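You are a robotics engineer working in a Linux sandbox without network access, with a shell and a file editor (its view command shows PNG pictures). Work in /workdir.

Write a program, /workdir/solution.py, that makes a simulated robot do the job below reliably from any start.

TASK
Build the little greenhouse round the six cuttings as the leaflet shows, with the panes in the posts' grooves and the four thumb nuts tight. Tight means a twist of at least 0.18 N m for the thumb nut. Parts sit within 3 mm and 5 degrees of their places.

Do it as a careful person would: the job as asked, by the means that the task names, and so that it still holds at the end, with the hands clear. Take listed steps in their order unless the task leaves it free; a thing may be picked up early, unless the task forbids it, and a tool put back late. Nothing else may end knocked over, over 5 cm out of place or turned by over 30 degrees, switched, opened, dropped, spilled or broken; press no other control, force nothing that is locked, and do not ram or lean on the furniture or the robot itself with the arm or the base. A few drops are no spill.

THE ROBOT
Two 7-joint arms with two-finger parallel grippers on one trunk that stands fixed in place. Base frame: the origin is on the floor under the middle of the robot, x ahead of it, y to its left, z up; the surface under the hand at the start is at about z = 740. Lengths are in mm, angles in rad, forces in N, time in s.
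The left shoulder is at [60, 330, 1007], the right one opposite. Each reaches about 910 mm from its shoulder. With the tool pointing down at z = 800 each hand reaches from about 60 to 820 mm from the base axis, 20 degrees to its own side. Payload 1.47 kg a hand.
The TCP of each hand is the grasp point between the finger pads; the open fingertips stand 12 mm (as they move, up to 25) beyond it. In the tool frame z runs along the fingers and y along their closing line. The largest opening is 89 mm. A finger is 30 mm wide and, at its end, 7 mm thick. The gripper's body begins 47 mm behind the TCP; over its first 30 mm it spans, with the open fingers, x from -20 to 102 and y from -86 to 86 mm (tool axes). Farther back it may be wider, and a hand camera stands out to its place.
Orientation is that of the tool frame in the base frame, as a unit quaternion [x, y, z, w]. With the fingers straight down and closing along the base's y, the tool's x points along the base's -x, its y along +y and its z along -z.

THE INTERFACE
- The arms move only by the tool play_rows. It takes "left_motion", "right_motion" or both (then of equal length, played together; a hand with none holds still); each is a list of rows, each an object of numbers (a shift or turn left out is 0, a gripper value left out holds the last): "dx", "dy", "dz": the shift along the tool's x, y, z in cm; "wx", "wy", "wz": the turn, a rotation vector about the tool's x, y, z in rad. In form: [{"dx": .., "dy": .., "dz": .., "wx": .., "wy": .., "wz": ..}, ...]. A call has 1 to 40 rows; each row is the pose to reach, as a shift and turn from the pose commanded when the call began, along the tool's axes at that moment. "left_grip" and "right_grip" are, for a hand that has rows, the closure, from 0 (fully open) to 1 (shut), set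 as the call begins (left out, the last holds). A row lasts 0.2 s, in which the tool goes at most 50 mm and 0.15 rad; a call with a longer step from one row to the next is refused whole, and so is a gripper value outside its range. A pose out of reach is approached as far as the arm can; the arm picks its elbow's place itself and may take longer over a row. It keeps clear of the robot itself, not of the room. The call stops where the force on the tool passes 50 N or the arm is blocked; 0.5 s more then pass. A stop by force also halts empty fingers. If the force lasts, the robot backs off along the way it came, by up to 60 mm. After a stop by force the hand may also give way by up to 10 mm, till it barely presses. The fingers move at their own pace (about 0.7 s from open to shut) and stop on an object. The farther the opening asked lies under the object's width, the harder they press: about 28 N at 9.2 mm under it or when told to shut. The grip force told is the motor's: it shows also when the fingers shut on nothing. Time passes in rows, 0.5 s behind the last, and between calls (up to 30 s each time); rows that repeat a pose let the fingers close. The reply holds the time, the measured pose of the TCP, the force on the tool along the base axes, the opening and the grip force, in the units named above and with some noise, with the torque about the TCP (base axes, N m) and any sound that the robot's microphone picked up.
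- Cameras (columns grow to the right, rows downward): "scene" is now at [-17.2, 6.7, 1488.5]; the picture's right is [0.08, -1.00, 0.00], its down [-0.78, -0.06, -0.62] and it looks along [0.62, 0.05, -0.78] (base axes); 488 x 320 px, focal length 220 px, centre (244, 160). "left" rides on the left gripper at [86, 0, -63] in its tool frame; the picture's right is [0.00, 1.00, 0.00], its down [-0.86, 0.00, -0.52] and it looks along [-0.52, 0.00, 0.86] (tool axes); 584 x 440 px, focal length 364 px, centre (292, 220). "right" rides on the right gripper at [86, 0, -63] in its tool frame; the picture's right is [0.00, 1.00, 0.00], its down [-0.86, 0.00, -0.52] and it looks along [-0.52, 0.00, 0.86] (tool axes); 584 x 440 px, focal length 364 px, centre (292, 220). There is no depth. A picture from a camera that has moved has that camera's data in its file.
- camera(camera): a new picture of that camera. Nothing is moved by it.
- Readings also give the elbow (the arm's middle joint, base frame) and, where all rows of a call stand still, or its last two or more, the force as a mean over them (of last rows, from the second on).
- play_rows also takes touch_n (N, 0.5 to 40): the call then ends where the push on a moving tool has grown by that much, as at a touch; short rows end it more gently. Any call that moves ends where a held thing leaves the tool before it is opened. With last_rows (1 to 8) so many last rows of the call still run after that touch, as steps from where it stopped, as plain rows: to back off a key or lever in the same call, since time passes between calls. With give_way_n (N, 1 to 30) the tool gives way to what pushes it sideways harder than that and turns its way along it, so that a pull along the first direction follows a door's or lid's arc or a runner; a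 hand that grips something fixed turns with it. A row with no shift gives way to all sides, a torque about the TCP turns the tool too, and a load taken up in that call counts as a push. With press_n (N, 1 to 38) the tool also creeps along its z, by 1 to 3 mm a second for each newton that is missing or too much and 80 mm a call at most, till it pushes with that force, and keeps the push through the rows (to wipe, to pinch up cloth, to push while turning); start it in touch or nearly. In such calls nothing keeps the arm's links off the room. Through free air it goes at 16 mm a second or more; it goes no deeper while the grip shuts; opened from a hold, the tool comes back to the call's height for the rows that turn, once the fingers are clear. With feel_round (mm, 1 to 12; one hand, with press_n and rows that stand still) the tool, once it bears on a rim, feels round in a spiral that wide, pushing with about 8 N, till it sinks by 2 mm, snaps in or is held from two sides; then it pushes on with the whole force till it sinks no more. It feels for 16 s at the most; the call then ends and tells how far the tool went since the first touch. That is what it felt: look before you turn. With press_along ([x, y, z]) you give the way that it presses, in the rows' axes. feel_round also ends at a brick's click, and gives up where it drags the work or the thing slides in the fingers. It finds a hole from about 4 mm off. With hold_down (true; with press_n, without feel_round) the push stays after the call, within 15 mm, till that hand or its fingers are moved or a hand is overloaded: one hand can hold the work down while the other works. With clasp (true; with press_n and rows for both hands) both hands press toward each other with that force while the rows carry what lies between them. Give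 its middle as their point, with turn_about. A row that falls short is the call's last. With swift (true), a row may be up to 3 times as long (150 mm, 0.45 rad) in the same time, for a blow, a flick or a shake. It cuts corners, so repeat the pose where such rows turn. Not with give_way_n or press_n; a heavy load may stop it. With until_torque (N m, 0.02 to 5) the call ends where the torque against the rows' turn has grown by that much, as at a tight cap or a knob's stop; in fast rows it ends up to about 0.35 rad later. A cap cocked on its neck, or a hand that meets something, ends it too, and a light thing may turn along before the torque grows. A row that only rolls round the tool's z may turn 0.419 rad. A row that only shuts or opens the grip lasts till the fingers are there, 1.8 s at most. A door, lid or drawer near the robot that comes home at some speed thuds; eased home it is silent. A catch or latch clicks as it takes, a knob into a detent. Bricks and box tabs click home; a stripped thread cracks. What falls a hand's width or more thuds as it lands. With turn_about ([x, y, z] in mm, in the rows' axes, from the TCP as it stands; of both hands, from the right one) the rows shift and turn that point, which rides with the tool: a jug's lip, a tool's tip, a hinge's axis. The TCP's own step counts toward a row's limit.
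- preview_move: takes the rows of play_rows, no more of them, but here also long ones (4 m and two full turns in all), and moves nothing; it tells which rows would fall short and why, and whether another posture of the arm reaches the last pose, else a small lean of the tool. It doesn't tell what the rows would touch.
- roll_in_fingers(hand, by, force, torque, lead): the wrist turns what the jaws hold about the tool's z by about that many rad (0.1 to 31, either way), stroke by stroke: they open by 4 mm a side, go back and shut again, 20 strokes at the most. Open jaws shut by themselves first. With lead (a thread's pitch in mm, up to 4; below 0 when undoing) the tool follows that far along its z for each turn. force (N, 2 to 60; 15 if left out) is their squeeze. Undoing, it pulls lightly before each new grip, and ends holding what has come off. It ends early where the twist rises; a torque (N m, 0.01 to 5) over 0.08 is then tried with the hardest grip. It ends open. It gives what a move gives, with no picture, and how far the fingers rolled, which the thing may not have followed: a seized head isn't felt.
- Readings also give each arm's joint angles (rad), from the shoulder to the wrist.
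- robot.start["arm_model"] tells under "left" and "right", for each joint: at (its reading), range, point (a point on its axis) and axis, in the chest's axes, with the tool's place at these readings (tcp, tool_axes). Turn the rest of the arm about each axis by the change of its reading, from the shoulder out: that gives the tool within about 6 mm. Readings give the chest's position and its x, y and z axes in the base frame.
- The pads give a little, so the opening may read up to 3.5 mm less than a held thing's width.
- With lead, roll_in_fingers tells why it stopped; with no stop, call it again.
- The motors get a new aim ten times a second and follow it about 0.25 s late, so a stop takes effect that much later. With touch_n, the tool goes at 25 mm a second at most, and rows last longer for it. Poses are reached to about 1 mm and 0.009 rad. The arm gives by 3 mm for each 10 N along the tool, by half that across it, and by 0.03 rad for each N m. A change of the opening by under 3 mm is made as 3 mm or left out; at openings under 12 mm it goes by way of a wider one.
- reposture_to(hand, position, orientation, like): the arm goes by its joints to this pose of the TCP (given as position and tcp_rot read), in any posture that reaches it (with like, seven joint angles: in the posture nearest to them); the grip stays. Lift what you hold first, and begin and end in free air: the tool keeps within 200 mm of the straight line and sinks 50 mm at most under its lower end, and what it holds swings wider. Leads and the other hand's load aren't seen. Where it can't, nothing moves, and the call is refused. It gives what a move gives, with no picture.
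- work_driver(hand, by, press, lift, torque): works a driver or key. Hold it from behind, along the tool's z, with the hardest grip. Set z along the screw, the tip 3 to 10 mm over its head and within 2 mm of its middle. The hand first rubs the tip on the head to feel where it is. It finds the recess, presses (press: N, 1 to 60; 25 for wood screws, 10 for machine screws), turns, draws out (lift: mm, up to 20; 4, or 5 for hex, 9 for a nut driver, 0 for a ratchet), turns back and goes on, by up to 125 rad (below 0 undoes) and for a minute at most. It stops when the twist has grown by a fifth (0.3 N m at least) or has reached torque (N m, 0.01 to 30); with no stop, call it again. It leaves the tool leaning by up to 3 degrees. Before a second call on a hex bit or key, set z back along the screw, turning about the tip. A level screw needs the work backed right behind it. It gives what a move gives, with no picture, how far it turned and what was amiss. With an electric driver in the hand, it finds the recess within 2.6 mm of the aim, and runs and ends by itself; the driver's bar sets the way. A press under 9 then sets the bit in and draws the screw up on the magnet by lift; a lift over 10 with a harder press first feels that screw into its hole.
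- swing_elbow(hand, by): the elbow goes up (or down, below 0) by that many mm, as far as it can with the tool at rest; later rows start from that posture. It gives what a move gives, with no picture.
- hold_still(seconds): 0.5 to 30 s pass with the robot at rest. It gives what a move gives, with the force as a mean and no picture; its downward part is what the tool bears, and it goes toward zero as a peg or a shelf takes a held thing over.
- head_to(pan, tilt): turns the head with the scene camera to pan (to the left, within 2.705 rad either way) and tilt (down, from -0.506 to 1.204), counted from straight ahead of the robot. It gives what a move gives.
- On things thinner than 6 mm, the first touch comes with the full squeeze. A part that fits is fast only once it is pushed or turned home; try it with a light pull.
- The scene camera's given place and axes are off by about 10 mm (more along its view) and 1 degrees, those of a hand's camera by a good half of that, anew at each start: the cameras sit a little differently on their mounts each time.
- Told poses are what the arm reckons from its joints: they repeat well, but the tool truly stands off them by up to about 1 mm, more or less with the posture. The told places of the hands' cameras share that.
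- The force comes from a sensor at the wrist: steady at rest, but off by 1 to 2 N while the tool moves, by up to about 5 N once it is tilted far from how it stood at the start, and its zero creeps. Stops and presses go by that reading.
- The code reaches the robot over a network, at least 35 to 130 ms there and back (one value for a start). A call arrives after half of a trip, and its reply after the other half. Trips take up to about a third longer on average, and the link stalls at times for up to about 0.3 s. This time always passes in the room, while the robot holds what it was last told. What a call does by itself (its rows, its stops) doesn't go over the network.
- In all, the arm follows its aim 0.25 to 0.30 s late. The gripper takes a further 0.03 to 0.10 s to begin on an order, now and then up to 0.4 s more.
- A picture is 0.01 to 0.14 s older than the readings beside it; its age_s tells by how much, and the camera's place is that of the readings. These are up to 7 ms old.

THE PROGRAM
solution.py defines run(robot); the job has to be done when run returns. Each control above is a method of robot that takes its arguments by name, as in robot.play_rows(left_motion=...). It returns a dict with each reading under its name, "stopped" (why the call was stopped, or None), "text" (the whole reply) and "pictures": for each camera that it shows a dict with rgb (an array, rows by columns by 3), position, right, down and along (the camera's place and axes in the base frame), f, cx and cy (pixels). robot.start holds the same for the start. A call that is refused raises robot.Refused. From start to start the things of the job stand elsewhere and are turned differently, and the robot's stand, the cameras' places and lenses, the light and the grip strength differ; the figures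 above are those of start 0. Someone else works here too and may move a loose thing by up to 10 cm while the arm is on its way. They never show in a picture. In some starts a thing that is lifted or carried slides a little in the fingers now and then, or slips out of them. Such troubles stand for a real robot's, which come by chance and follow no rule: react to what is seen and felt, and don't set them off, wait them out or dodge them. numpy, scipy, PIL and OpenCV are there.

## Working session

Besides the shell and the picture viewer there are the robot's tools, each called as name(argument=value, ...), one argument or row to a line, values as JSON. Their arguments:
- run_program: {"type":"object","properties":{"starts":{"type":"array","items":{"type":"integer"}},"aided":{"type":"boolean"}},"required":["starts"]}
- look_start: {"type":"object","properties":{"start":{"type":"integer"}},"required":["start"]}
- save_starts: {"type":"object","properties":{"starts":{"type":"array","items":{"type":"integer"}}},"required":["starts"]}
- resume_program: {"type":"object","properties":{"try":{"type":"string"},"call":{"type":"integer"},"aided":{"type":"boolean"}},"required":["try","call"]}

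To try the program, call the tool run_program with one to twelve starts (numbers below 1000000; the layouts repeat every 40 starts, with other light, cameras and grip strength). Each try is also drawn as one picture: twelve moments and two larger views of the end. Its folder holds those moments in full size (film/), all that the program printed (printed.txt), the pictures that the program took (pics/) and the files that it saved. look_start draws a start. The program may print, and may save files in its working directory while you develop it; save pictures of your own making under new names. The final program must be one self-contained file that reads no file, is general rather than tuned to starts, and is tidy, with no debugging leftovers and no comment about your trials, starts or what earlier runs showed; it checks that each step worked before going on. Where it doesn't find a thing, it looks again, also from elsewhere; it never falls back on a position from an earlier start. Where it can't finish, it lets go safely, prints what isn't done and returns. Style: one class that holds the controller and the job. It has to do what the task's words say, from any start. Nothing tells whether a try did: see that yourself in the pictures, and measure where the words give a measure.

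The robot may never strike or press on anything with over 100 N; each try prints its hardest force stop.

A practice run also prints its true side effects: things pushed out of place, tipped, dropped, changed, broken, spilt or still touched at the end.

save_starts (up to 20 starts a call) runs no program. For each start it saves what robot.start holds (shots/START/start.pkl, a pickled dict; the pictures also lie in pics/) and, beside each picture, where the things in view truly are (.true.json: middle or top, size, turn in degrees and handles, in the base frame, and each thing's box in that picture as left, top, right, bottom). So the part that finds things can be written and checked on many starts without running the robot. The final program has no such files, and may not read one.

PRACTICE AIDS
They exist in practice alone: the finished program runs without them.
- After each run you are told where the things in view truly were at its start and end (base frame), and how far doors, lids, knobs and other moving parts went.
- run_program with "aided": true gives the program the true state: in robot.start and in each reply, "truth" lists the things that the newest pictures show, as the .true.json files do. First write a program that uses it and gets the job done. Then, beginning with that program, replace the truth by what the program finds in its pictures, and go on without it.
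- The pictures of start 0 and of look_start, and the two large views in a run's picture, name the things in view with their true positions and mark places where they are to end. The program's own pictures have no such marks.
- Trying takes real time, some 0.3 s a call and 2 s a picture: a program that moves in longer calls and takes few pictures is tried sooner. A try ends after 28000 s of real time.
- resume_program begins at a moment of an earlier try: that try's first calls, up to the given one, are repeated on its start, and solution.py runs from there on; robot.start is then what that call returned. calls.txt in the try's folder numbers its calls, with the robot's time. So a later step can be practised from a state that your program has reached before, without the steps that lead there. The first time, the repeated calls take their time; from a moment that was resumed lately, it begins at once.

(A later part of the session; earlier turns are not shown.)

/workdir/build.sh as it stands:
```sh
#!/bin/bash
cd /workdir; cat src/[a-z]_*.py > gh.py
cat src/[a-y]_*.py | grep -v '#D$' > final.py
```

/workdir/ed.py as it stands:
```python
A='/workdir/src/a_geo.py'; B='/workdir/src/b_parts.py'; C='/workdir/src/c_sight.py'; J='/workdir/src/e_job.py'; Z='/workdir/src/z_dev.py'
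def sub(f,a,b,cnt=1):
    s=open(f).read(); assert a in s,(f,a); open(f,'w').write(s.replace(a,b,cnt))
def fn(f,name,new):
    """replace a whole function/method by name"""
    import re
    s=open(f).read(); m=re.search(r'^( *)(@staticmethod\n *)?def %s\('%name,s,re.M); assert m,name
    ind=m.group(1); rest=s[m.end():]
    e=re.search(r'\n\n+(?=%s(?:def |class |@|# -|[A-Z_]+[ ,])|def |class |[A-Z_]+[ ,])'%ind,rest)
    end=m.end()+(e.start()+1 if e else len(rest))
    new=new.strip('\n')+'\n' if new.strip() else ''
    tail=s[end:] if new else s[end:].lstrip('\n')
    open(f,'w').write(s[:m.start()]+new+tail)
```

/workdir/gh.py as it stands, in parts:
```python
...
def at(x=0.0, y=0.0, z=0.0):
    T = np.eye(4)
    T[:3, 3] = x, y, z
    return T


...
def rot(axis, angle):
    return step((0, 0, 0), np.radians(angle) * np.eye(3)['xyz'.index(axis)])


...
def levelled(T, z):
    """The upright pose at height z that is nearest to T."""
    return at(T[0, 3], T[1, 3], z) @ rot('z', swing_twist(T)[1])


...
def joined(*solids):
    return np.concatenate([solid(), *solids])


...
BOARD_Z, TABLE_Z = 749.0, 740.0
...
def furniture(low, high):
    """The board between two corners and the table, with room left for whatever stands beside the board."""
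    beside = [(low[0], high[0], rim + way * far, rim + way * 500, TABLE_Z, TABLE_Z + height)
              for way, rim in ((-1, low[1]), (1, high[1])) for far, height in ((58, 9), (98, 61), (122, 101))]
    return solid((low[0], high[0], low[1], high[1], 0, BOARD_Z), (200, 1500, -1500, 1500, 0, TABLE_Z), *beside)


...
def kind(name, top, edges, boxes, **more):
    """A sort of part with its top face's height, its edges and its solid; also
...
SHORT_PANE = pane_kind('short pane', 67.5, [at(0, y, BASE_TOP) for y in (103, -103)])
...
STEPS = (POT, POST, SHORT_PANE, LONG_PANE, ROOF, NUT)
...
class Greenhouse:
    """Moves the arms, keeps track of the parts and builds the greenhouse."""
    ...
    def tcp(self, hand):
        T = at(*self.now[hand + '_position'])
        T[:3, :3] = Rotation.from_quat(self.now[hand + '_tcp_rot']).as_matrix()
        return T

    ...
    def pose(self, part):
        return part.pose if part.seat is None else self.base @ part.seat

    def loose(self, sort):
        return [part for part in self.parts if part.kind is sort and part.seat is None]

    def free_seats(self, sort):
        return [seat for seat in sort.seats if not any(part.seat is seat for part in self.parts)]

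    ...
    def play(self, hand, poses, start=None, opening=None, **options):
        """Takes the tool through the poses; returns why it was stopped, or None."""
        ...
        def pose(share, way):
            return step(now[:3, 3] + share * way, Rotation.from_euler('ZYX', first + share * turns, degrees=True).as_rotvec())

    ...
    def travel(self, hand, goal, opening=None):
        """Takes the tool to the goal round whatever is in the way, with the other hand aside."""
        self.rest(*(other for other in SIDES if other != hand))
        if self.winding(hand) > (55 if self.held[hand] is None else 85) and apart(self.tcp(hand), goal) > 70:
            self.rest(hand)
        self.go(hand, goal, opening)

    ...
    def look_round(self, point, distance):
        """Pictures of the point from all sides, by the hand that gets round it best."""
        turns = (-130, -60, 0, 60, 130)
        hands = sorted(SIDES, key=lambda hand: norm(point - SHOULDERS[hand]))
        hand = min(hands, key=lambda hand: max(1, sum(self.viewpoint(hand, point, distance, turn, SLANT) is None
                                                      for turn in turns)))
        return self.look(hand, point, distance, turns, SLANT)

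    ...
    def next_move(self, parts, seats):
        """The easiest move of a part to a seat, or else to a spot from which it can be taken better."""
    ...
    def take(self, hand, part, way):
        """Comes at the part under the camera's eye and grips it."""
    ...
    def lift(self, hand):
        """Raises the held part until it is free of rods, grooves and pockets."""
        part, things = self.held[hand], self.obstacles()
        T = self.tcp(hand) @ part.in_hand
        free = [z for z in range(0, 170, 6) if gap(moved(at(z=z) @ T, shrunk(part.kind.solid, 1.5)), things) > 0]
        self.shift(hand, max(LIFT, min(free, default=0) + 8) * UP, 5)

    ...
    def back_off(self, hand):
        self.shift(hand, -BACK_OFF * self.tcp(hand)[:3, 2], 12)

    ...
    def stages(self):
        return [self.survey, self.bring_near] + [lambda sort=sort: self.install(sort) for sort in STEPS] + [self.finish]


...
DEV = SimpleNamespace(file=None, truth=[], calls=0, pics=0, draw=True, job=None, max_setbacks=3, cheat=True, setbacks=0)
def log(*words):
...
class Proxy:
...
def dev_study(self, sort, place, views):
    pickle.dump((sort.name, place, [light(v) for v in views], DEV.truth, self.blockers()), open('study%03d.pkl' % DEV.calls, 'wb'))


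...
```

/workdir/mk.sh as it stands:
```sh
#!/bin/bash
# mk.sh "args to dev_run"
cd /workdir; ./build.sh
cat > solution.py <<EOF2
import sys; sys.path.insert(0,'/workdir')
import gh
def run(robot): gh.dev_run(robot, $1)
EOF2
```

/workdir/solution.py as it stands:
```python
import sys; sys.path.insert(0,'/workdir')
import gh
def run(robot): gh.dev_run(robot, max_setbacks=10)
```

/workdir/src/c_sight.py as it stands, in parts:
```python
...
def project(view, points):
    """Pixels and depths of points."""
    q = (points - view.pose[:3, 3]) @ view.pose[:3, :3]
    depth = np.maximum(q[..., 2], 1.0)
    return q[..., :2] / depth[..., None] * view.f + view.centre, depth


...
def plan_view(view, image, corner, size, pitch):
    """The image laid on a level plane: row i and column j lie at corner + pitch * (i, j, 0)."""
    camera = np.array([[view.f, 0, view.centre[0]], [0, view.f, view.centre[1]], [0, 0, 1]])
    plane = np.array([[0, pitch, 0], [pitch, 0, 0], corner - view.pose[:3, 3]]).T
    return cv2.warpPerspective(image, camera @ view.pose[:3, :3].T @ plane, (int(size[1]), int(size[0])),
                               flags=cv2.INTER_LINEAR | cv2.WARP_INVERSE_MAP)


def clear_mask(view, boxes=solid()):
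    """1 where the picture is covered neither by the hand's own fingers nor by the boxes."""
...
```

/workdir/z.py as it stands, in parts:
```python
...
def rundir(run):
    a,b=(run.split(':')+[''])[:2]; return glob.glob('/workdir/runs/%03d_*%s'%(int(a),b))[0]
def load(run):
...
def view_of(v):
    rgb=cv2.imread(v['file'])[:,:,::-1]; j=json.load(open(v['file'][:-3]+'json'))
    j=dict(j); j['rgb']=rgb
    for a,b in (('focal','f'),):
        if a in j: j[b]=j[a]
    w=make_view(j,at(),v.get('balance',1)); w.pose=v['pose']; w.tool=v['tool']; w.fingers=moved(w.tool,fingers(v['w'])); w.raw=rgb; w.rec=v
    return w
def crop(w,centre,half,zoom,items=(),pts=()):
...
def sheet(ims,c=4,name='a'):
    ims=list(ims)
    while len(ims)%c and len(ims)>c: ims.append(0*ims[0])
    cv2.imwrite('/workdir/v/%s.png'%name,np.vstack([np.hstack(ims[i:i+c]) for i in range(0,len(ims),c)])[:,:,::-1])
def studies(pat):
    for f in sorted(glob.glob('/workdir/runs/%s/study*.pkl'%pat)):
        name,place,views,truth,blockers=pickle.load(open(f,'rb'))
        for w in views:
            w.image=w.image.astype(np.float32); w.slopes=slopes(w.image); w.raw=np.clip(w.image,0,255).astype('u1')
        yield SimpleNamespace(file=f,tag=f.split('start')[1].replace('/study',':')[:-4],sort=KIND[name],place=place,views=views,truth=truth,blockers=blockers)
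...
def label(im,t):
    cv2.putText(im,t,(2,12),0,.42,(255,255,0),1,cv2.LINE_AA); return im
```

run_program(
  starts=[163,164,166,178],
  aided=true,
)

```text
start 163: the program ran to its end; ended at 1794 s after 736 calls; force stops 0; side effects: none; picture: runs/032_start163/film.png
truly, at the start (base frame, mm): cocoon cutting middle [546.0, -219.0, 791.0], turned 6.0 degrees; cocoon cutting middle [569.0, -318.0, 791.0], turned -103.0 degrees; cocoon cutting middle [739.0, -399.0, 791.0], turned 53.0 degrees; cocoon cutting middle [678.0, -179.0, 791.0], turned -9.0 degrees; cocoon cutting middle [541.0, -486.0, 763.0], turned 94.0 degrees; cocoon cutting middle [636.0, -288.0, 791.0], turned -83.0 degrees; corner post middle [580.0, 420.0, 799.0], turned 0.0 degrees; corner post middle [580.0, 358.0, 799.0], turned -180.0 degrees; corner post middle [580.0, 296.0, 799.0], turned -90.0 degrees; corner post middle [580.0, 234.0, 799.0], turned 90.0 degrees; long pane middle [835.0, -285.0, 796.0], turned -90.0 degrees; long pane middle [790.0, -285.0, 796.0], turned -90.0 degrees; short pane middle [745.0, -285.0, 796.0], turned -90.0 degrees; short pane middle [700.0, -285.0, 796.0], turned -90.0 degrees; greenhouse roof middle [733.0, 244.0, 765.0], turned -1.0 degrees; thumb nut middle [503.0, -82.0, 751.0], turned 101.0 degrees
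truly, at the end (base frame, mm): cocoon cutting middle [684.0, 15.0, 805.0], turned 0.0 degrees; cocoon cutting middle [746.0, 15.0, 805.0], turned -90.0 degrees; cocoon cutting middle [746.0, -43.0, 805.0], turned 90.0 degrees; cocoon cutting middle [682.0, -42.0, 805.0], turned 90.0 degrees; cocoon cutting middle [746.0, 73.0, 805.0], turned -91.0 degrees; cocoon cutting middle [682.0, 73.0, 805.0], turned 0.0 degrees; corner post middle [639.0, -88.0, 816.0], turned -1.0 degrees; corner post middle [639.0, 118.0, 816.0], turned -90.0 degrees; long pane middle [788.0, 13.0, 818.0], turned -90.0 degrees; long pane middle [640.0, 16.0, 818.0], turned 90.0 degrees; short pane middle [713.0, -89.0, 818.0], turned -180.0 degrees; short pane middle [715.0, 118.0, 818.0], turned 180.0 degrees; greenhouse roof middle [714.0, 15.0, 882.0], turned 90.0 degrees; thumb nut middle [638.0, -88.0, 882.0], turned 24.0 degrees; thumb nut middle [790.0, 117.0, 882.0], turned 127.0 degrees; thumb nut middle [788.0, -89.0, 882.0], turned 47.0 degrees
ok

start 164: the program ran to its end; ended at 2117 s after 1240 calls; force stops 0; side effects: gh nut1 on the floor; picture: runs/032_start164/film.png
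truly, at the start (base frame, mm): cocoon cutting middle [679.0, -542.0, 772.0], turned -86.0 degrees; cocoon cutting middle [539.0, -186.0, 791.0], turned -117.0 degrees; cocoon cutting middle [570.0, -452.0, 791.0], turned -180.0 degrees; cocoon cutting middle [648.0, -218.0, 791.0], turned -56.0 degrees; cocoon cutting middle [568.0, -348.0, 791.0], turned -79.0 degrees; cocoon cutting middle [555.0, -266.0, 791.0], turned -19.0 degrees; corner post middle [580.0, 370.0, 799.0], turned 0.0 degrees; corner post middle [580.0, 308.0, 799.0], turned -180.0 degrees; corner post middle [580.0, 246.0, 799.0], turned -90.0 degrees; corner post middle [580.0, 184.0, 799.0], turned 90.0 degrees; long pane middle [835.0, -335.0, 796.0], turned -90.0 degrees; long pane middle [790.0, -335.0, 796.0], turned -90.0 degrees; short pane middle [745.0, -335.0, 796.0], turned -90.0 degrees; short pane middle [700.0, -335.0, 796.0], turned -90.0 degrees; greenhouse roof middle [758.0, 361.0, 765.0], turned -16.0 degrees; thumb nut middle [545.0, -28.0, 755.0], turned 104.0 degrees
truly, at the end (base frame, mm): cocoon cutting middle [646.0, 24.0, 805.0], turned -180.0 degrees; cocoon cutting middle [585.0, -35.0, 805.0], turned -90.0 degrees; cocoon cutting middle [646.0, -34.0, 805.0], turned 180.0 degrees; cocoon cutting middle [584.0, -92.0, 805.0], turned 90.0 degrees; cocoon cutting middle [647.0, -92.0, 805.0], turned 0.0 degrees; cocoon cutting middle [583.0, 24.0, 805.0], turned 90.0 degrees; corner post middle [540.0, -138.0, 816.0], turned 0.0 degrees; corner post middle [690.0, 69.0, 816.0], turned 180.0 degrees; corner post middle [540.0, 69.0, 816.0], turned -89.0 degrees; corner post middle [690.0, -137.0, 816.0], turned 90.0 degrees; long pane middle [835.0, -335.0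, 796.0], turned -90.0 degrees; long pane middle [790.0, -335.0, 796.0], turned -90.0 degrees; short pane middle [616.0, -138.0, 818.0], turned 0.0 degrees; short pane middle [747.0, -334.0, 785.0], turned 90.0 degrees; greenhouse roof middle [758.0, 361.0, 765.0], turned -16.0 degrees; greenhouse base middle [615.0, -35.0, 818.0], turned -90.0 degrees
Setback: a thumb nut slipped out
Setback: a short pane does not go into its seat
Setback: the right hand did not arrive (no clear way)
Setback: a short pane slipped out
Setback: a short pane was not found
Setback: a short pane was not found
Setback: a short pane was not found
Setback: a short pane was not found
Setback: a short pane was not found
Setback: a short pane was not found
Setback: a short pane was not found
FAILED RuntimeError('too many: a short pane was not found')

start 166: the program ran to its end; ended at 1932 s after 816 calls; force stops 0; side effects: none; picture: runs/032_start166/film.png
truly, at the start (base frame, mm): cocoon cutting middle [476.0, 193.0, 791.0], turned 54.0 degrees; cocoon cutting middle [564.0, -210.0, 791.0], turned 77.0 degrees; cocoon cutting middle [513.0, -303.0, 791.0], turned -172.0 degrees; cocoon cutting middle [571.0, -70.0, 791.0], turned 78.0 degrees; cocoon cutting middle [660.0, -332.0, 791.0], turned -177.0 degrees; cocoon cutting middle [832.0, -192.0, 791.0], turned -76.0 degrees; corner post middle [530.0, 520.0, 799.0], turned 0.0 degrees; corner post middle [530.0, 458.0, 799.0], turned -180.0 degrees; corner post middle [530.0, 396.0, 799.0], turned -90.0 degrees; corner post middle [530.0, 334.0, 799.0], turned 90.0 degrees; long pane middle [785.0, -185.0, 796.0], turned -90.0 degrees; long pane middle [740.0, -185.0, 796.0], turned -90.0 degrees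; short pane middle [695.0, -185.0, 796.0], turned -90.0 degrees; short pane middle [650.0, -185.0, 796.0], turned -90.0 degrees; greenhouse roof middle [707.0, 505.0, 765.0], turned 98.0 degrees; thumb nut middle [451.0, 335.0, 750.0], turned -108.0 degrees
truly, at the end (base frame, mm): cocoon cutting middle [633.0, 117.0, 805.0], turned 90.0 degrees; cocoon cutting middle [697.0, 59.0, 805.0], turned 90.0 degrees; cocoon cutting middle [635.0, 60.0, 805.0], turned -90.0 degrees; cocoon cutting middle [697.0, 174.0, 805.0], turned 90.0 degrees; cocoon cutting middle [635.0, 175.0, 805.0], turned -90.0 degrees; cocoon cutting middle [697.0, 116.0, 805.0], turned 180.0 degrees; corner post middle [590.0, 14.0, 816.0], turned 2.0 degrees; corner post middle [740.0, 220.0, 816.0], turned 180.0 degrees; corner post middle [590.0, 220.0, 816.0], turned -91.0 degrees; long pane middle [741.0, 117.0, 818.0], turned -90.0 degrees; long pane middle [590.0, 118.0, 818.0], turned -90.0 degrees; short pane middle [666.0, 220.0, 818.0], turned 179.0 degrees; short pane middle [665.0, 14.0, 818.0], turned 179.0 degrees; greenhouse roof middle [665.0, 117.0, 882.0], turned 90.0 degrees; thumb nut middle [740.0, 13.0, 882.0], turned -121.0 degrees; thumb nut middle [590.0, 14.0, 882.0], turned -9.0 degrees
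Setback: a cutting is not where it was
Setback: a cutting was not gripped
Setback: a cutting was not gripped
Setback: a short pane slipped out
Setback: a short pane does not go into its seat
ok

start 178: the program ran to its end; ended at 5771 s after 3099 calls; force stops 0; side effects: none; picture: runs/032_start178/film.png
truly, at the start (base frame, mm): cocoon cutting middle [595.0, -128.0, 791.0], turned -114.0 degrees; cocoon cutting middle [557.0, 28.0, 791.0], turned -146.0 degrees; cocoon cutting middle [535.0, -371.0, 791.0], turned -71.0 degrees; cocoon cutting middle [640.0, -431.0, 763.0], turned -85.0 degrees; cocoon cutting middle [732.0, -347.0, 791.0], turned -60.0 degrees; cocoon cutting middle [892.0, -316.0, 791.0], turned 145.0 degrees; corner post middle [580.0, 470.0, 799.0], turned 0.0 degrees; corner post middle [580.0, 408.0, 799.0], turned -180.0 degrees; corner post middle [580.0, 346.0, 799.0], turned -90.0 degrees; corner post middle [580.0, 284.0, 799.0], turned 90.0 degrees; long pane middle [835.0, -235.0, 796.0], turned -90.0 degrees; long pane middle [790.0, -235.0, 796.0], turned -90.0 degrees; short pane middle [745.0, -235.0, 796.0], turned -90.0 degrees; short pane middle [700.0, -235.0, 796.0], turned -90.0 degrees; greenhouse roof middle [766.0, 437.0, 765.0], turned -58.0 degrees; thumb nut middle [680.0, 218.0, 755.0], turned 174.0 degrees
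truly, at the end (base frame, mm): cocoon cutting middle [631.0, 66.0, 805.0], turned -180.0 degrees; cocoon cutting middle [569.0, 64.0, 805.0], turned -90.0 degrees; cocoon cutting middle [627.0, -92.0, 772.0], turned -44.0 degrees; cocoon cutting middle [569.0, 5.0, 805.0], turned 0.0 degrees; cocoon cutting middle [567.0, 122.0, 805.0], turned 90.0 degrees; cocoon cutting middle [631.0, 122.0, 805.0], turned -179.0 degrees; corner post middle [580.0, 470.0, 799.0], turned 0.0 degrees; corner post middle [580.0, 408.0, 799.0], turned -180.0 degrees; corner post middle [580.0, 346.0, 799.0], turned -90.0 degrees; corner post middle [580.0, 284.0, 799.0], turned 90.0 degrees; long pane middle [835.0, -235.0, 796.0], turned -90.0 degrees; long pane middle [790.0, -235.0, 796.0], turned -90.0 degrees; short pane middle [745.0, -235.0, 796.0], turned -90.0 degrees; short pane middle [700.0, -235.0, 796.0], turned -90.0 degrees; greenhouse roof middle [766.0, 437.0, 765.0], turned -58.0 degrees; thumb nut middle [680.0, 218.0, 755.0], turned 174.0 degrees
Setback: a cutting slipped out
Setback: a cutting was not gripped
Setback: a cutting was not found
Setback: a cutting was not found
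Setback: a cutting was not found
Setback: a cutting was not found
Setback: a cutting was not found
Setback: a cutting was not found
Setback: a cutting was not found
Setback: a cutting was not found
FAILED Setback('a cutting was not found')
```

```bash
cd /workdir && cat src/z_dev.py | head -130; for s in 164 166 178; do echo == $s; grep -E "SLIP|TRUE|SETBACK" runs/032_start$s/log.txt | cut -c1-200 | head -24; done
```

```text
# ======== development only
import pickle, os, time, re
np.set_printoptions(linewidth=220, suppress=True, precision=2)
DEV = SimpleNamespace(file=None, truth=[], calls=0, pics=0, draw=True, job=None, max_setbacks=3, cheat=True, setbacks=0)


def log(*words):
    text = ' '.join('%.2f' % w if isinstance(w, float) else str(w) for w in words)
    text = re.sub(r'stopped in row (\d+) \(\w+ hand\): the force on the tool changed[^\[]*?(line[^\[]*?)?(?= -?\d|$| \[)', r'touch@\1', text)
    text = re.sub(r' +', ' ', text).replace('[ ', '[').replace(' ]', ']')
    if DEV.file is None:
        print(text)
    else:
        DEV.file.write('%d %.0fs %s\n' % (DEV.calls, DEV.job.now.get('clock', 0), text)); DEV.file.flush()


class Proxy:
    def __init__(self, robot):
        self.r, self.start, self.Refused = robot, robot.start, robot.Refused

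    def __getattr__(self, name):
        def call(**k):
            DEV.calls += 1
            out = getattr(self.r, name)(**k)
            DEV.pics += len(out.get('pictures') or {})
            if name != 'camera':
                with open('joints.txt', 'a') as f:
                    for h in SIDES:
                        if h + '_motion' in k or k.get('hand') == h:
                            f.write('%d %s %s %s %s\n' % (DEV.calls, h, np.round(out[h + '_position']), np.round(np.degrees(out[h + '_joint angles'])), np.round(out[h + '_elbow'])))
            if out.get('truth'):
                DEV.truth = out['truth']
            if out.get('stopped') and 'touch_n' not in k:
                log('    stop', name, out['stopped'])
            if out.get('sound'):
                log('    sound', out['sound'])
            return out
        return call


def dev_error(self, sort, T):
    c = carry(T, [0, 0, {'cutting': 42, 'roof': 16}.get(sort.name, sort.top / 2)])
    near = [t for t in DEV.truth if sort.name in t['name']]
    if not near:
        return ''
    t = min(near, key=lambda t: norm(c - t['centre']))
    period = {'cutting': 90, 'post': 360, 'thumb nut': 1}.get(sort.name, 180)
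    yaw = wrap(bearing(T[:3, 0]) + (90 if sort is ROOF else 0) - t['yaw'], period)
    return 'err %s yaw %.0f tilt %.0f/%.0f' % (np.round(c - t['centre'], 1), yaw, tilt_of(T), t['tilt']) if norm(c - t['centre']) < 40 else 'err far'


def dev_draw(self, tag, view, items):
    if not DEV.draw:
        return
    im = np.clip(view.image, 0, 255).astype('u1').copy()
    for edges, T in items:
        P, _, _, s = facing(view.pose[:3, 3], edges, T)
        for u in project(view, P[s])[0]:
            if abs(u).max() < 3000:
                cv2.circle(im, tuple(np.round(u * 16).astype(int).tolist()), 9, (255, 0, 0), -1, cv2.LINE_AA, 4)
    cv2.imwrite('o%03d_%s.jpg' % (DEV.calls, tag), im[:, :, ::-1], [cv2.IMWRITE_JPEG_QUALITY, 90])


def light(view):
    return SimpleNamespace(**{**vars(view), 'slopes': None, 'image': view.image.astype(np.float16)})


def dev_study(self, sort, place, views):
    pickle.dump((sort.name, place, [light(v) for v in views], DEV.truth, self.blockers()), open('study%03d.pkl' % DEV.calls, 'wb'))


def dev_setback(self, trouble):
    DEV.setbacks += 1
    if DEV.setbacks > DEV.max_setbacks:
        raise RuntimeError('too many: %s' % trouble)


def dev_refind(self):
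    for part in [p for p in self.parts if p.lost and DEV.truth]:
        k = part.kind
        others = [carry(self.pose(p), [0, 0, {'cutting': 42, 'roof': 16}.get(k.name, k.top / 2)]) for p in self.parts if p.kind is k and p is not part]
        near = [t for t in DEV.truth if k.name in t['name'] and all(norm(c - t['centre']) > 12 for c in others) and norm((t['centre'] - part.pose[:3, 3])[:2]) < 200]
        log('TRUE', [(t['centre'], t['yaw'], t['tilt']) for t in near])


def dev_view(self, hand, view):
    with open('views.pkl', 'ab') as f:
        part = self.held[hand]
        pickle.dump(dict(n=DEV.calls, hand=hand, pose=view.pose, tool=view.tool, balance=self.balance[hand], w=self.now[hand + '_grip_width'], base=self.base, truth=DEV.truth,
                         held=part and (part.kind.name, part.in_hand),
                         parts=[(p.kind.name, self.pose(p), p.seat is not None) for p in self.parts]), f)


for f in (dev_error, dev_draw, dev_study, dev_setback, dev_view, dev_refind):
    setattr(Greenhouse, f.__name__, f)


def dev_run(robot, first=0, last=99, state=None, **options):
    vars(DEV).update(options)
    job = DEV.job = Greenhouse(Proxy(robot))
    DEV.file = open('log.txt', 'w')
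    if state:
        saved = pickle.load(open(state, 'rb'))
        DEV.calls, DEV.pics = saved.pop('counts')
        vars(job).update(saved)
        for part in job.parts:
            part.kind = next(k for k in STEPS if k.name == part.kind)
            part.seat = None if part.seat is None else part.kind.seats[part.seat]
    try:
        for k, stage in list(enumerate(job.stages()))[first:last + 1]:
            t = time.process_time()
            stage()
            saved = {key: value for key, value in vars(job).items() if key != 'robot'}
            saved['now'] = {key: value for key, value in job.now.items() if key != 'pictures'}
            saved['parts'] = [SimpleNamespace(**{**vars(p), 'kind': p.kind.name, 'seat': None if p.seat is None else [s is p.seat for s in p.kind.seats].index(True)}) for p in job.parts]
            saved['counts'] = DEV.calls, DEV.pics
            pickle.dump(saved, open('state%d.pkl' % k, 'wb'))
            log('== stage', k, 'done; cpu %.0f' % (time.process_time() - t))
        print('ok')
    except Exception as e:
        import traceback
        DEV.file.write(traceback.format_exc()); DEV.file.flush()
        print('FAILED', repr(e)[:200])
== 164
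230 392s SLIP thumb nut [513.69 95.48 859.46] since 3.80 from [512.8 97.75 748.62]
230 392s SETBACK a thumb nut slipped out
236 401s TRUE []
567 958s SETBACK a short pane does not go into its seat
612 1030s SETBACK the right hand did not arrive (no clear way)
636 1073s SLIP short pane [704.49 -333.72 941.14] since 4.80 from [744.92 -333.47 748.52]
636 1073s SETBACK a short pane slipped out
642 1083s TRUE [([747.0, -334.0, 785.0], 90.0, 53)]
732 1236s SETBACK a short pane was not found
837 1417s SETBACK a short pane was not found
900 1519s SETBACK a short pane was not found
963 1622s SETBACK a short pane was not found
1070 1815s SETBACK a short pane was not found
1155 1964s SETBACK a short pane was not found
1240 2117s SETBACK a short pane was not found
== 166
121 213s SETBACK a cutting is not where it was
125 218s TRUE [([605.0, -112.0, 791.0], 75.0, 0)]
234 394s SETBACK a cutting was not gripped
241 406s TRUE [([832.0, -194.0, 791.0], -79.0, 0)]
259 437s SETBACK a cutting was not gripped
266 451s TRUE [([831.0, -195.0, 791.0], -81.0, 0)]
442 747s SLIP short pane [695.62 -182.59 780.7] since 2.00 from [695.01 -183.34 748.42]
442 747s SETBACK a short pane slipped out
449 761s TRUE [([696.0, -182.0, 796.0], -90.0, 2)]
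510 846s SETBACK a short pane does not go into its seat
== 178
282 504s SLIP cutting [554.25 -86.94 906.37] since 6.70 from [535.38 -371.04 748.37]
282 504s SETBACK a cutting slipped out
289 517s TRUE [([627.0, -93.0, 772.0], -44.0, 83)]
1295 2396s SETBACK a cutting was not gripped
1302 2412s TRUE [([897.0, -317.0, 791.0], -180.0, 0)]
1881 3502s SETBACK a cutting was not found
2057 3839s SETBACK a cutting was not found
2219 4140s SETBACK a cutting was not found
2394 4466s SETBACK a cutting was not found
2571 4794s SETBACK a cutting was not found
2750 5118s SETBACK a cutting was not found
2923 5436s SETBACK a cutting was not found
3099 5771s SETBACK a cutting was not found
```

View /workdir/runs/032_start164/film.png

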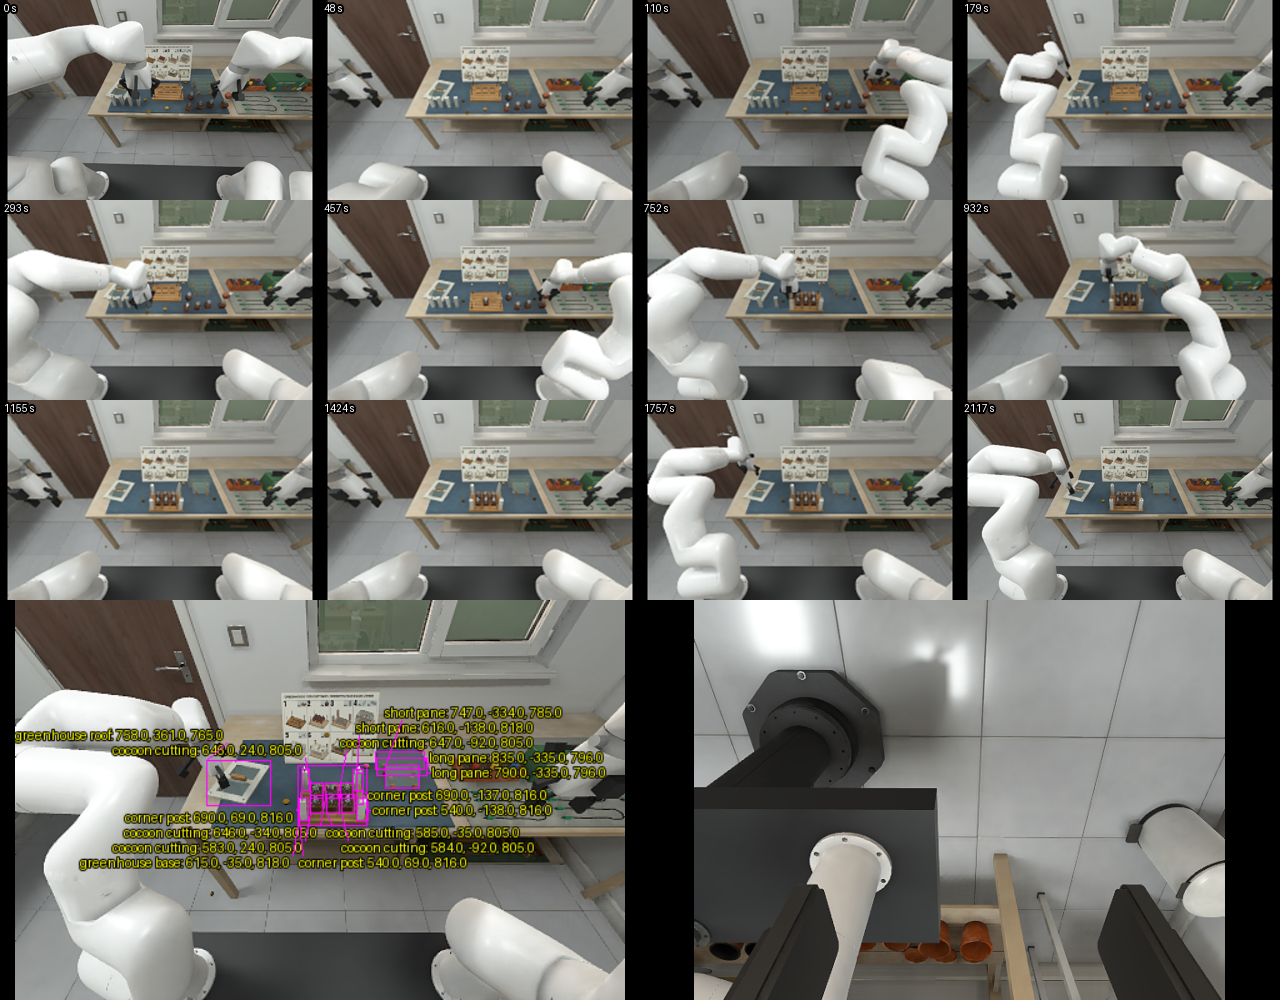

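```bash
cd /workdir && awk '$1>=270 && $1<=420' runs/032_start178/log.txt | cut -c1-170 | head -50; ls runs/032_start178/study* | head -8; cat z.py
```

```text
272 486s  base 0.80 [0.31 0.07 0.03] [599.55 64.27 748.21] 0.25
272 486s  confirm cutting 0.61 [1.18 0.91 0.35] [-0.53 -0.18 0.1] err [0.5 -0.4 -0.4] yaw 0 tilt 0/0
272 486s move cutting right seat lean 5 0.96 0.00 [-62.75 -435.38 0.81] 0.03 [-31.26 57.86 14.79]
274 490s  measure cutting 0.68 0.68 [-1.17 -0.07 -0.18] err [0.5 -0.2 -0.2] yaw -0 tilt 0/0
277 494s  measure cutting 0.64 0.62 [-0.24 0.14 -0.47] err [0.3 -0.1 -0.6] yaw -0 tilt 0/0
279 497s  shut 45.20 [-0. -0.84 0.19] [-0.1, -0.1, 0.4]
282 499s  stop play_rows stopped in row 19 (right hand): the held thing left the tool; the commanded pose is now the measured one
282 504s SLIP cutting [554.25 -86.94 906.37] since 6.70 from [535.38 -371.04 748.37]
282 504s SETBACK a cutting slipped out
289 517s  base 0.64 [1.1 -0.32 1.58] [600.65 63.94 749.79] 0.20
289 517s TRUE [([627.0, -93.0, 772.0], -44.0, 83)]
290 521s  unwind left [7.51 -36.5 -27.79 126.28 -16.1 86.69 -14.61]
300 539s  unwind right [-136.02 56.09 135.79 123.87 -35.81 100.61 8.31]
315 570s  study cutting 5 [11.6 -172.88 37.05] 0.32 0.67
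315 570s  add cutting False [-2.16 -186.35 20.46] 90.94 err [0.7 0.7 -2.4] yaw -0 tilt 91/83
326 591s  study cutting 5 [-6.4 -94.88 142.05] 0.09 -0.64
337 612s  study cutting 5 [51.6 -204.88 142.05] 0.08 -0.62
348 632s  study cutting 5 [53.6 -132.88 142.05] 0.07 -0.75
385 692s  standing thumb nut 0.72 False
395 708s  study cutting 5 [11.63 -173.68 37.05] 0.49 0.69
395 708s  add cutting False [-2.39 -186.4 17.38] 83.07 err [0.4 0.4 0.2] yaw 1 tilt 83/83
397 715s  unwind right [-146.28 48.47 138.83 124.62 -29.79 95. 0.57]
408 735s  study cutting 5 [155.63 -541.68 59.05] 0.08 0.42
419 756s  study cutting 5 [211.63 -541.68 59.05] 0.08 0.21
runs/032_start178/study062.pkl
runs/032_start178/study074.pkl
runs/032_start178/study086.pkl
runs/032_start178/study095.pkl
runs/032_start178/study1002.pkl
runs/032_start178/study1013.pkl
runs/032_start178/study1026.pkl
runs/032_start178/study1037.pkl
import sys,glob,cv2,numpy as np,pickle,json
from types import SimpleNamespace
import gh
from gh import *
KIND={k.name:k for k in STEPS}
def rundir(run):
    a,b=(run.split(':')+[''])[:2]; return glob.glob('/workdir/runs/%03d_*%s'%(int(a),b))[0]
def load(run):
    d=rundir(run); V=[]
    with open(d+'/views.pkl','rb') as f:
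        while True:
            try: V.append(pickle.load(f))
            except EOFError: break
    P=sorted(p for p in glob.glob(d+'/pics/*.png') if 'scene' not in p and not p.split('/')[-1].startswith('000'))[-len(V):]
    for v,p in zip(V,P): v['file']=p
    return {v['n']:v for v in V}
def view_of(v):
    rgb=cv2.imread(v['file'])[:,:,::-1]; j=json.load(open(v['file'][:-3]+'json'))
    j=dict(j); j['rgb']=rgb
    for a,b in (('focal','f'),):
        if a in j: j[b]=j[a]
    w=make_view(j,at(),v.get('balance',1)); w.pose=v['pose']; w.tool=v['tool']; w.fingers=moved(w.tool,fingers(v['w'])); w.raw=rgb; w.rec=v
    return w
def crop(w,centre,half,zoom,items=(),pts=()):
    cx,cy=np.round(centre).astype(int); hx,hy=half
    im=cv2.warpAffine(np.ascontiguousarray(w.raw),np.array([[zoom,0,(hx-cx+0.5)*zoom-0.5],[0,zoom,(hy-cy+0.5)*zoom-0.5]],float),(2*hx*zoom,2*hy*zoom),flags=cv2.INTER_CUBIC)
    allp=[(p,(0,255,0)) for p in pts]
    for edges,T in items:
        P,_,_,s=facing(w.pose[:3,3],edges,T); allp+=[(p,(255,0,0)) for p in P[s]]
    for p,c in allp:
        u=(project(w,np.array(p,float))[0]-[cx-hx,cy-hy]+0.5)*zoom-0.5
        if abs(u).max()<3000: cv2.circle(im,tuple(np.round(u*16).astype(int).tolist()),20,c,-1,cv2.LINE_AA,4)
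    return im
def sheet(ims,c=4,name='a'):
    ims=list(ims)
    while len(ims)%c and len(ims)>c: ims.append(0*ims[0])
    cv2.imwrite('/workdir/v/%s.png'%name,np.vstack([np.hstack(ims[i:i+c]) for i in range(0,len(ims),c)])[:,:,::-1])
def studies(pat):
    for f in sorted(glob.glob('/workdir/runs/%s/study*.pkl'%pat)):
        name,place,views,truth,blockers=pickle.load(open(f,'rb'))
        for w in views:
            w.image=w.image.astype(np.float32); w.slopes=slopes(w.image); w.raw=np.clip(w.image,0,255).astype('u1')
        yield SimpleNamespace(file=f,tag=f.split('start')[1].replace('/study',':')[:-4],sort=KIND[name],place=place,views=views,truth=truth,blockers=blockers)
def truth_of(s,T):
    c=carry(T,[0,0,{'cutting':42,'roof':16}.get(s.sort.name,s.sort.top/2)]); near=[t for t in s.truth if s.sort.name in t['name'] and norm(c-t['centre'])<40]
    return '%s t%d/%d'%(np.round(c-near[0]['centre'],1),tilt_of(T),near[0]['tilt']) if near else 't%d z%d'%(tilt_of(T),c[2])
def label(im,t):
    cv2.putText(im,t,(2,12),0,.42,(255,255,0),1,cv2.LINE_AA); return im
```

```bash
cd /workdir && grep -E -B4 "not gripped" runs/032_start166/log.txt runs/032_start178/log.txt -h | cut -c1-190;  awk '$1>=266 && $1<=300' runs/032_start166/log.txt | cut -c1-170
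```

```text
227 382s move cutting right park 0 lean 20 8.88 4.50 [242.64 -308.47 0.96] 0.06 [-39. -210.4 0.81]
229 387s  measure cutting 0.77 0.78 [0.76 -0.42 0.12] err [0.8 2.2 0.3] yaw -0 tilt 0/0
232 391s  measure cutting 0.70 0.68 [-0.25 -0.16 -0.29] err [0.5 2. -0.] yaw -0 tilt 0/0
234 394s  shut 49.70 [-0.2 0.5 -1.69] [-0.2, -0.3, -0.4]
234 394s SETBACK a cutting was not gripped
--
252 425s move cutting right park 0 lean 20 10.91 4.50 [241.09 -309.52 -0.69] 0.05 [-40.5 -209.26 -0.79]
254 430s  measure cutting 0.79 0.79 [0.01 -0.13 0.1] err [0. 2.2 0.2] yaw 1 tilt 0/0
257 434s  measure cutting 0.69 0.64 [0.17 -0.1 -0.23] err [0.1 2.1 -0.] yaw 0 tilt 0/0
259 437s  shut 49.70 [0.42 0.51 -0.89] [0.0, -0.2, -0.3]
259 437s SETBACK a cutting was not gripped
--
1287 2383s  unwind left [29.68 -45.89 -39.71 124.79 -27.39 93.39 -2.01]
1290 2390s  measure cutting 0.88 0.88 [-0.01 -0.18 -0.05] err [0.6 0.2 0.1] yaw 0 tilt 0/0
1293 2394s  measure cutting 0.75 0.62 [-0.08 -0.12 0.1] err [0.4 0.1 0.2] yaw 0 tilt 0/0
1295 2396s  shut 49.20 [-0.02 -0.11 -1.48] [-0.4, -1.5, 5.4]
1295 2396s SETBACK a cutting was not gripped
266 451s  base 0.69 [-0.13 -0.22 -0.04] [590.78 117.65 749.75] -0.39
266 451s TRUE [([831.0, -195.0, 791.0], -81.0, 0)]
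274 467s  unwind right [-137.68 54.32 136.42 123.7 -34.89 99.52 6.59]
279 477s  standing cutting 0.54 True
279 477s  add cutting True [240.91 -311.09 -0.36] 0.06 err [0.7 1.6 0.4] yaw 0 tilt 0/0
279 477s move cutting right park 0 lean 20 11.25 3.50 [240.91 -311.09 -0.36] 0.06 [-40.37 -209.04 -0.75]
281 482s  measure cutting 0.79 0.79 [0.11 -0.17 0.08] err [0.7 1.4 0.5] yaw 0 tilt 0/0
284 486s  measure cutting 0.68 0.64 [-0.16 -0.15 -0.45] err [0.5 1.3 0.] yaw 0 tilt 0/0
286 489s  shut 45.60 [-0.8 0.1 -0.12] [0.1, 0.0, -0.7]
290 496s  grip cutting 0.58 [-0.19 0.06 0.14] [0.35 0.54 -0.16]
290 496s  off [0.1 -1.54 29.31] [0.3 -0.5 0.52]
292 500s  parked 0.59
295 503s  measure cutting 0.78 0.79 [0.32 0.44 0.07] err [0.6 1.2 0.1] yaw -0 tilt 0/0
295 503s move cutting left seat lean 0 2.81 0.90 [-39.17 -209.43 -0.68] 0.02 [31. -0.21 13.25]
296 507s  unwind right [18.39 -41.08 -33.92 125.88 -21.72 90.01 -8.08]
299 513s  measure cutting 0.74 0.75 [-0.01 -1.17 0.45] err [0.6 0.1 0.5] yaw -0 tilt 0/0
```

```bash
cd /workdir && cat > t10.py <<'EOF'
from z import *
ims=[]
for run in ('32:163','32:166','27:121'):
    V=load(run); ws=[view_of(v) for n,v in V.items() if n<62]
    st=pickle.load(open(rundir(run)+'/state0.pkl','rb')); b=st['base']; print(run,b[:3,3],st['board'])
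    corner=np.array([b[0,3]-330,b[1,3]-650,740.]); size=(330,650); pitch=2.0
    tot=0;cov=0
    for w in ws[5:]:
        m=clear_mask(w); tot=tot+plan_view(w,w.raw.astype(np.float32)*m[...,None],corner,size,pitch); cov=cov+plan_view(w,m,corner,size,pitch)
    im=(tot/np.maximum(cov,.01)[...,None]).clip(0,255).astype('u1')[::-1,::-1].copy()
    for x in (-204,-254,-304): cv2.line(im,(0,int(330-(x+330)/2)),(15,int(330-(x+330)/2)),(255,0,0))
    ims.append(im)
sheet(ims+[0*ims[0]],2)
EOF
python3 t10.py; grep "== stage" runs/032_start163/log.txt runs/027_start121/log.txt runs/032_start166/log.txt
```

```text
32:163 [714.95  15.57 749.  ] (array([ 510.95, -432.43]), array([1066.95,  463.57]))
32:166 [664.88 117.08 749.  ] (array([ 464.88, -326.92]), array([1016.88,  561.08]))
27:121 [715.46  16.59 749.  ] (array([ 515.46, -431.41]), array([1067.46,  464.59]))
runs/032_start163/log.txt:120 198s == stage 0 done; cpu 17
runs/032_start163/log.txt:151 248s == stage 1 done; cpu 1
runs/032_start163/log.txt:310 500s == stage 2 done; cpu 13
runs/032_start163/log.txt:451 738s == stage 3 done; cpu 6
runs/032_start163/log.txt:505 824s == stage 4 done; cpu 2
runs/032_start163/log.txt:570 930s == stage 5 done; cpu 3
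runs/032_start163/log.txt:596 971s == stage 6 done; cpu 1
runs/032_start163/log.txt:721 1766s == stage 7 done; cpu 7
runs/032_start163/log.txt:736 1794s == stage 8 done; cpu 0
runs/027_start121/log.txt:160 276s == stage 0 done; cpu 21
runs/027_start121/log.txt:225 378s == stage 1 done; cpu 3
runs/027_start121/log.txt:371 602s == stage 2 done; cpu 11
runs/027_start121/log.txt:461 746s == stage 3 done; cpu 3
runs/027_start121/log.txt:517 835s == stage 4 done; cpu 2
runs/027_start121/log.txt:577 928s == stage 5 done; cpu 3
runs/027_start121/log.txt:604 963s == stage 6 done; cpu 1
runs/027_start121/log.txt:774 1802s == stage 7 done; cpu 9
runs/032_start166/log.txt:84 159s == stage 0 done; cpu 15
runs/032_start166/log.txt:119 209s == stage 1 done; cpu 1
runs/032_start166/log.txt:315 536s == stage 2 done; cpu 8
runs/032_start166/log.txt:431 730s == stage 3 done; cpu 3
runs/032_start166/log.txt:582 956s == stage 4 done; cpu 6
runs/032_start166/log.txt:633 1032s == stage 5 done; cpu 2
runs/032_start166/log.txt:659 1069s == stage 6 done; cpu 1
runs/032_start166/log.txt:801 1909s == stage 7 done; cpu 11
runs/032_start166/log.txt:816 1932s == stage 8 done; cpu 0
```

View /workdir/v/a.png

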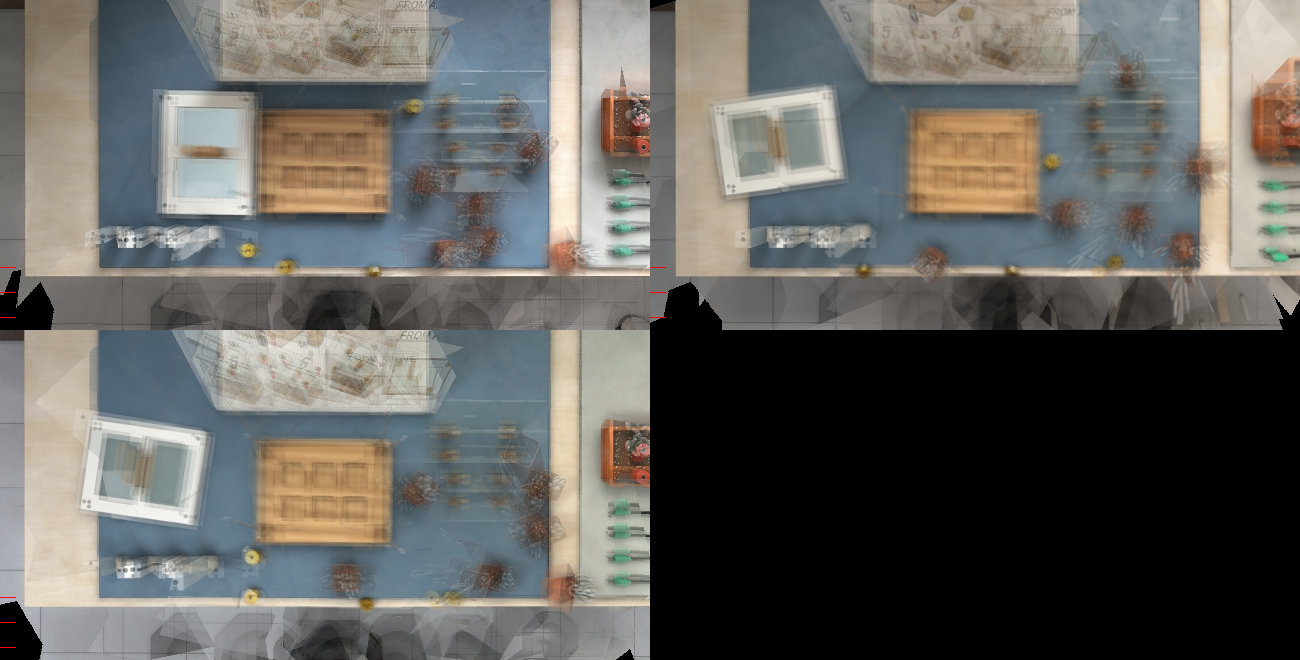

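```bash
cd /workdir && python3 - <<'EOF'
from ed import *
s=open(Z).read()
i=s.index('def dev_run(')
s=s[:i]+'''def dev_save(job, name):
    saved = {key: value for key, value in vars(job).items() if key != 'robot'}
    saved['now'] = {key: value for key, value in job.now.items() if key != 'pictures'}
    saved['parts'] = [SimpleNamespace(**{**vars(p), 'kind': p.kind.name, 'seat': None if p.seat is None else [s is p.seat for s in p.kind.seats].index(True)}) for p in job.parts]
    saved['held'] = {h: p and [q is p for q in job.parts].index(True) for h, p in job.held.items()}
    saved['counts'] = DEV.calls, DEV.pics
    pickle.dump(saved, open(name, 'wb'))


def dev_load(job, state):
    saved = pickle.load(open(state, 'rb'))
    DEV.calls, DEV.pics = saved.pop('counts')
    vars(job).update(saved)
    for part in job.parts:
        part.kind = next(k for k in STEPS if k.name == part.kind)
        part.seat = None if part.seat is None else part.kind.seats[part.seat]
    job.held = {h: None if k is None else job.parts[k] for h, k in job.held.items()}
    if job.board:
        job.fixtures = joined(job.fixtures[:1], furniture(*job.board), job.fixtures[9:])


def dev_run(robot, first=0, last=99, state=None, script=None, **options):
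    vars(DEV).update(options)
    job = DEV.job = Greenhouse(Proxy(robot))
    DEV.file = open('log.txt', 'w')
    DEV.t_shut, DEV.p_shut = 0, 0
    if state:
        dev_load(job, state)
    try:
        if script:
            import exp
            eval(script, vars(exp), {'job': job})
        for k, stage in list(enumerate(job.stages()))[first:last + 1]:
            t = time.process_time()
            stage()
            dev_save(job, 'state%d.pkl' % k)
            log('== stage', k, 'done; cpu %.0f' % (time.process_time() - t))
        print('ok')
    except Exception as e:
        import traceback
        DEV.file.write(traceback.format_exc()); DEV.file.flush()
        print('FAILED', repr(e)[:200])
    dev_save(job, 'end.pkl')
    print('calls', DEV.calls)
'''
open(Z,'w').write(s)
sub(B,"(200, 1500, -1500, 1500, 0, TABLE_Z), *beside)","(low[0] - 20, 1500, -1500, 1500, 0, TABLE_Z), *beside)")
EOF
cat > exp.py <<'EOF'
from gh import *
import gh
def truth(name,near):
    ts=[t for t in DEV.truth if name in t['name']]
    return min(ts,key=lambda t:norm(np.array(t['centre'])-near))
def drop(job,hand):
    part=job.held[hand]; job.held[hand]=None; part.pose=job.tcp(hand)@part.in_hand
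    job.play(hand,[job.tcp(hand)]*2,opening=part.width+14); part.lost=True
    return part
def e1(job):
    mv=job.next_move(job.loose(SHORT_PANE),job.free_seats(SHORT_PANE)); hand,part=mv.hand,mv.part
    job.take(hand,part,mv.way); job.lift(hand)
    T=at(630,-290,BOARD_Z+10)@rot('z',15)@levelled(at(*-part.pose[:3,3])@part.pose,0)@rot('x',5)
    job.travel(hand,T@inv(part.in_hand)); drop(job,hand); job.back_off(hand)
    place=np.array([630,-290,770.])
    views=job.look_round(place,340); job.dev_study(SHORT_PANE,place,views)
    print(truth('short pane',place))
EOF
./mk.sh "99,state='/workdir/runs/032_start163/state3.pkl',script='e1(job)'"
```

```text
(no output)
```

resume_program(
  try="032_start163",
  call=451,
  aided=true,
)

```text
start 163: the program ran to its end; ended at 778 s after 24 calls; force stops 0; side effects: none; picture: runs/033_start163/film.png
truly, at the start (base frame, mm): cocoon cutting middle [546.0, -219.0, 791.0], turned 6.0 degrees; cocoon cutting middle [569.0, -318.0, 791.0], turned -103.0 degrees; cocoon cutting middle [739.0, -399.0, 791.0], turned 53.0 degrees; cocoon cutting middle [678.0, -179.0, 791.0], turned -9.0 degrees; cocoon cutting middle [541.0, -486.0, 763.0], turned 94.0 degrees; cocoon cutting middle [636.0, -288.0, 791.0], turned -83.0 degrees; corner post middle [580.0, 420.0, 799.0], turned 0.0 degrees; corner post middle [580.0, 358.0, 799.0], turned -180.0 degrees; corner post middle [580.0, 296.0, 799.0], turned -90.0 degrees; corner post middle [580.0, 234.0, 799.0], turned 90.0 degrees; long pane middle [835.0, -285.0, 796.0], turned -90.0 degrees; long pane middle [790.0, -285.0, 796.0], turned -90.0 degrees; short pane middle [745.0, -285.0, 796.0], turned -90.0 degrees; short pane middle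 [700.0, -285.0, 796.0], turned -90.0 degrees; greenhouse roof middle [733.0, 244.0, 765.0], turned -1.0 degrees; thumb nut middle [503.0, -82.0, 751.0], turned 101.0 degrees
truly, at the end (base frame, mm): cocoon cutting middle [587.0, 16.0, 805.0], turned 0.0 degrees; cocoon cutting middle [650.0, 16.0, 805.0], turned -90.0 degrees; cocoon cutting middle [650.0, -41.0, 805.0], turned 90.0 degrees; cocoon cutting middle [586.0, -42.0, 805.0], turned 90.0 degrees; cocoon cutting middle [649.0, 74.0, 805.0], turned -91.0 degrees; cocoon cutting middle [586.0, 74.0, 805.0], turned 0.0 degrees; corner post middle [543.0, -88.0, 816.0], turned 0.0 degrees; corner post middle [693.0, 119.0, 816.0], turned -180.0 degrees; corner post middle [543.0, 119.0, 816.0], turned -90.0 degrees; corner post middle [693.0, -87.0, 816.0], turned 90.0 degrees; long pane middle [835.0, -285.0, 796.0], turned -90.0 degrees; long pane middle [790.0, -285.0, 796.0], turned -90.0 degrees; short pane middle [636.0, -291.0, 750.0], turned -89.0 degrees; short pane middle [701.0, -285.0, 796.0], turned -90.0 degrees; greenhouse roof middle [733.0, 244.0, 765.0], turned -1.0 degrees; thumb nut middle [536.0, 193.0, 755.0], turned 143.0 degrees
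{'name': 'short pane', 'centre': [636.0, -291.0, 750.0], 'size': [135.0, 3.0, 94.0], 'yaw': -89.0, 'tilt': 90, 'foot_top_z': [749.0, 752.0]}
ok
calls 475
```

```bash
cd /workdir && cat > t11.py <<'EOF'
from z import *
import sys
ims=[]
for pat in sys.argv[1:]:
  run,n=pat.split(':')
  for s in studies(run):
    if s.file.endswith('study%s.pkl'%n):
        for w in s.views[:5]: ims.append(label(crop(w,project(w,s.place)[0],(160,140),1),s.tag))
sheet(ims,5)
EOF
python3 t11.py '033*:475' '032_start164:654' '031*:374'; ls runs/032_start164/study6*; cat runs/033_start163/log.txt | cut -c1-150
```

```text
runs/032_start164/study653.pkl
runs/032_start164/study698.pkl
451 738s move short pane right seat lean 0 1.03 0.00 [127.28 -299.57 -0.36] 0.14 [0.34 -103. 21.82]
455 745s  measure short pane 0.77 0.81 [-0.52 -1.02 -0.13] err [0. -0.1 -0.3] yaw 0 tilt 0/0
458 749s  measure short pane 0.72 0.76 [-0.27 0.07 -0.19] err [-0.1 -0. -0.5] yaw 0 tilt 0/0
459 750s  shut 2.90 [-0.3 0.59 -0.3] [0.5, 0.4, -0.2]
```

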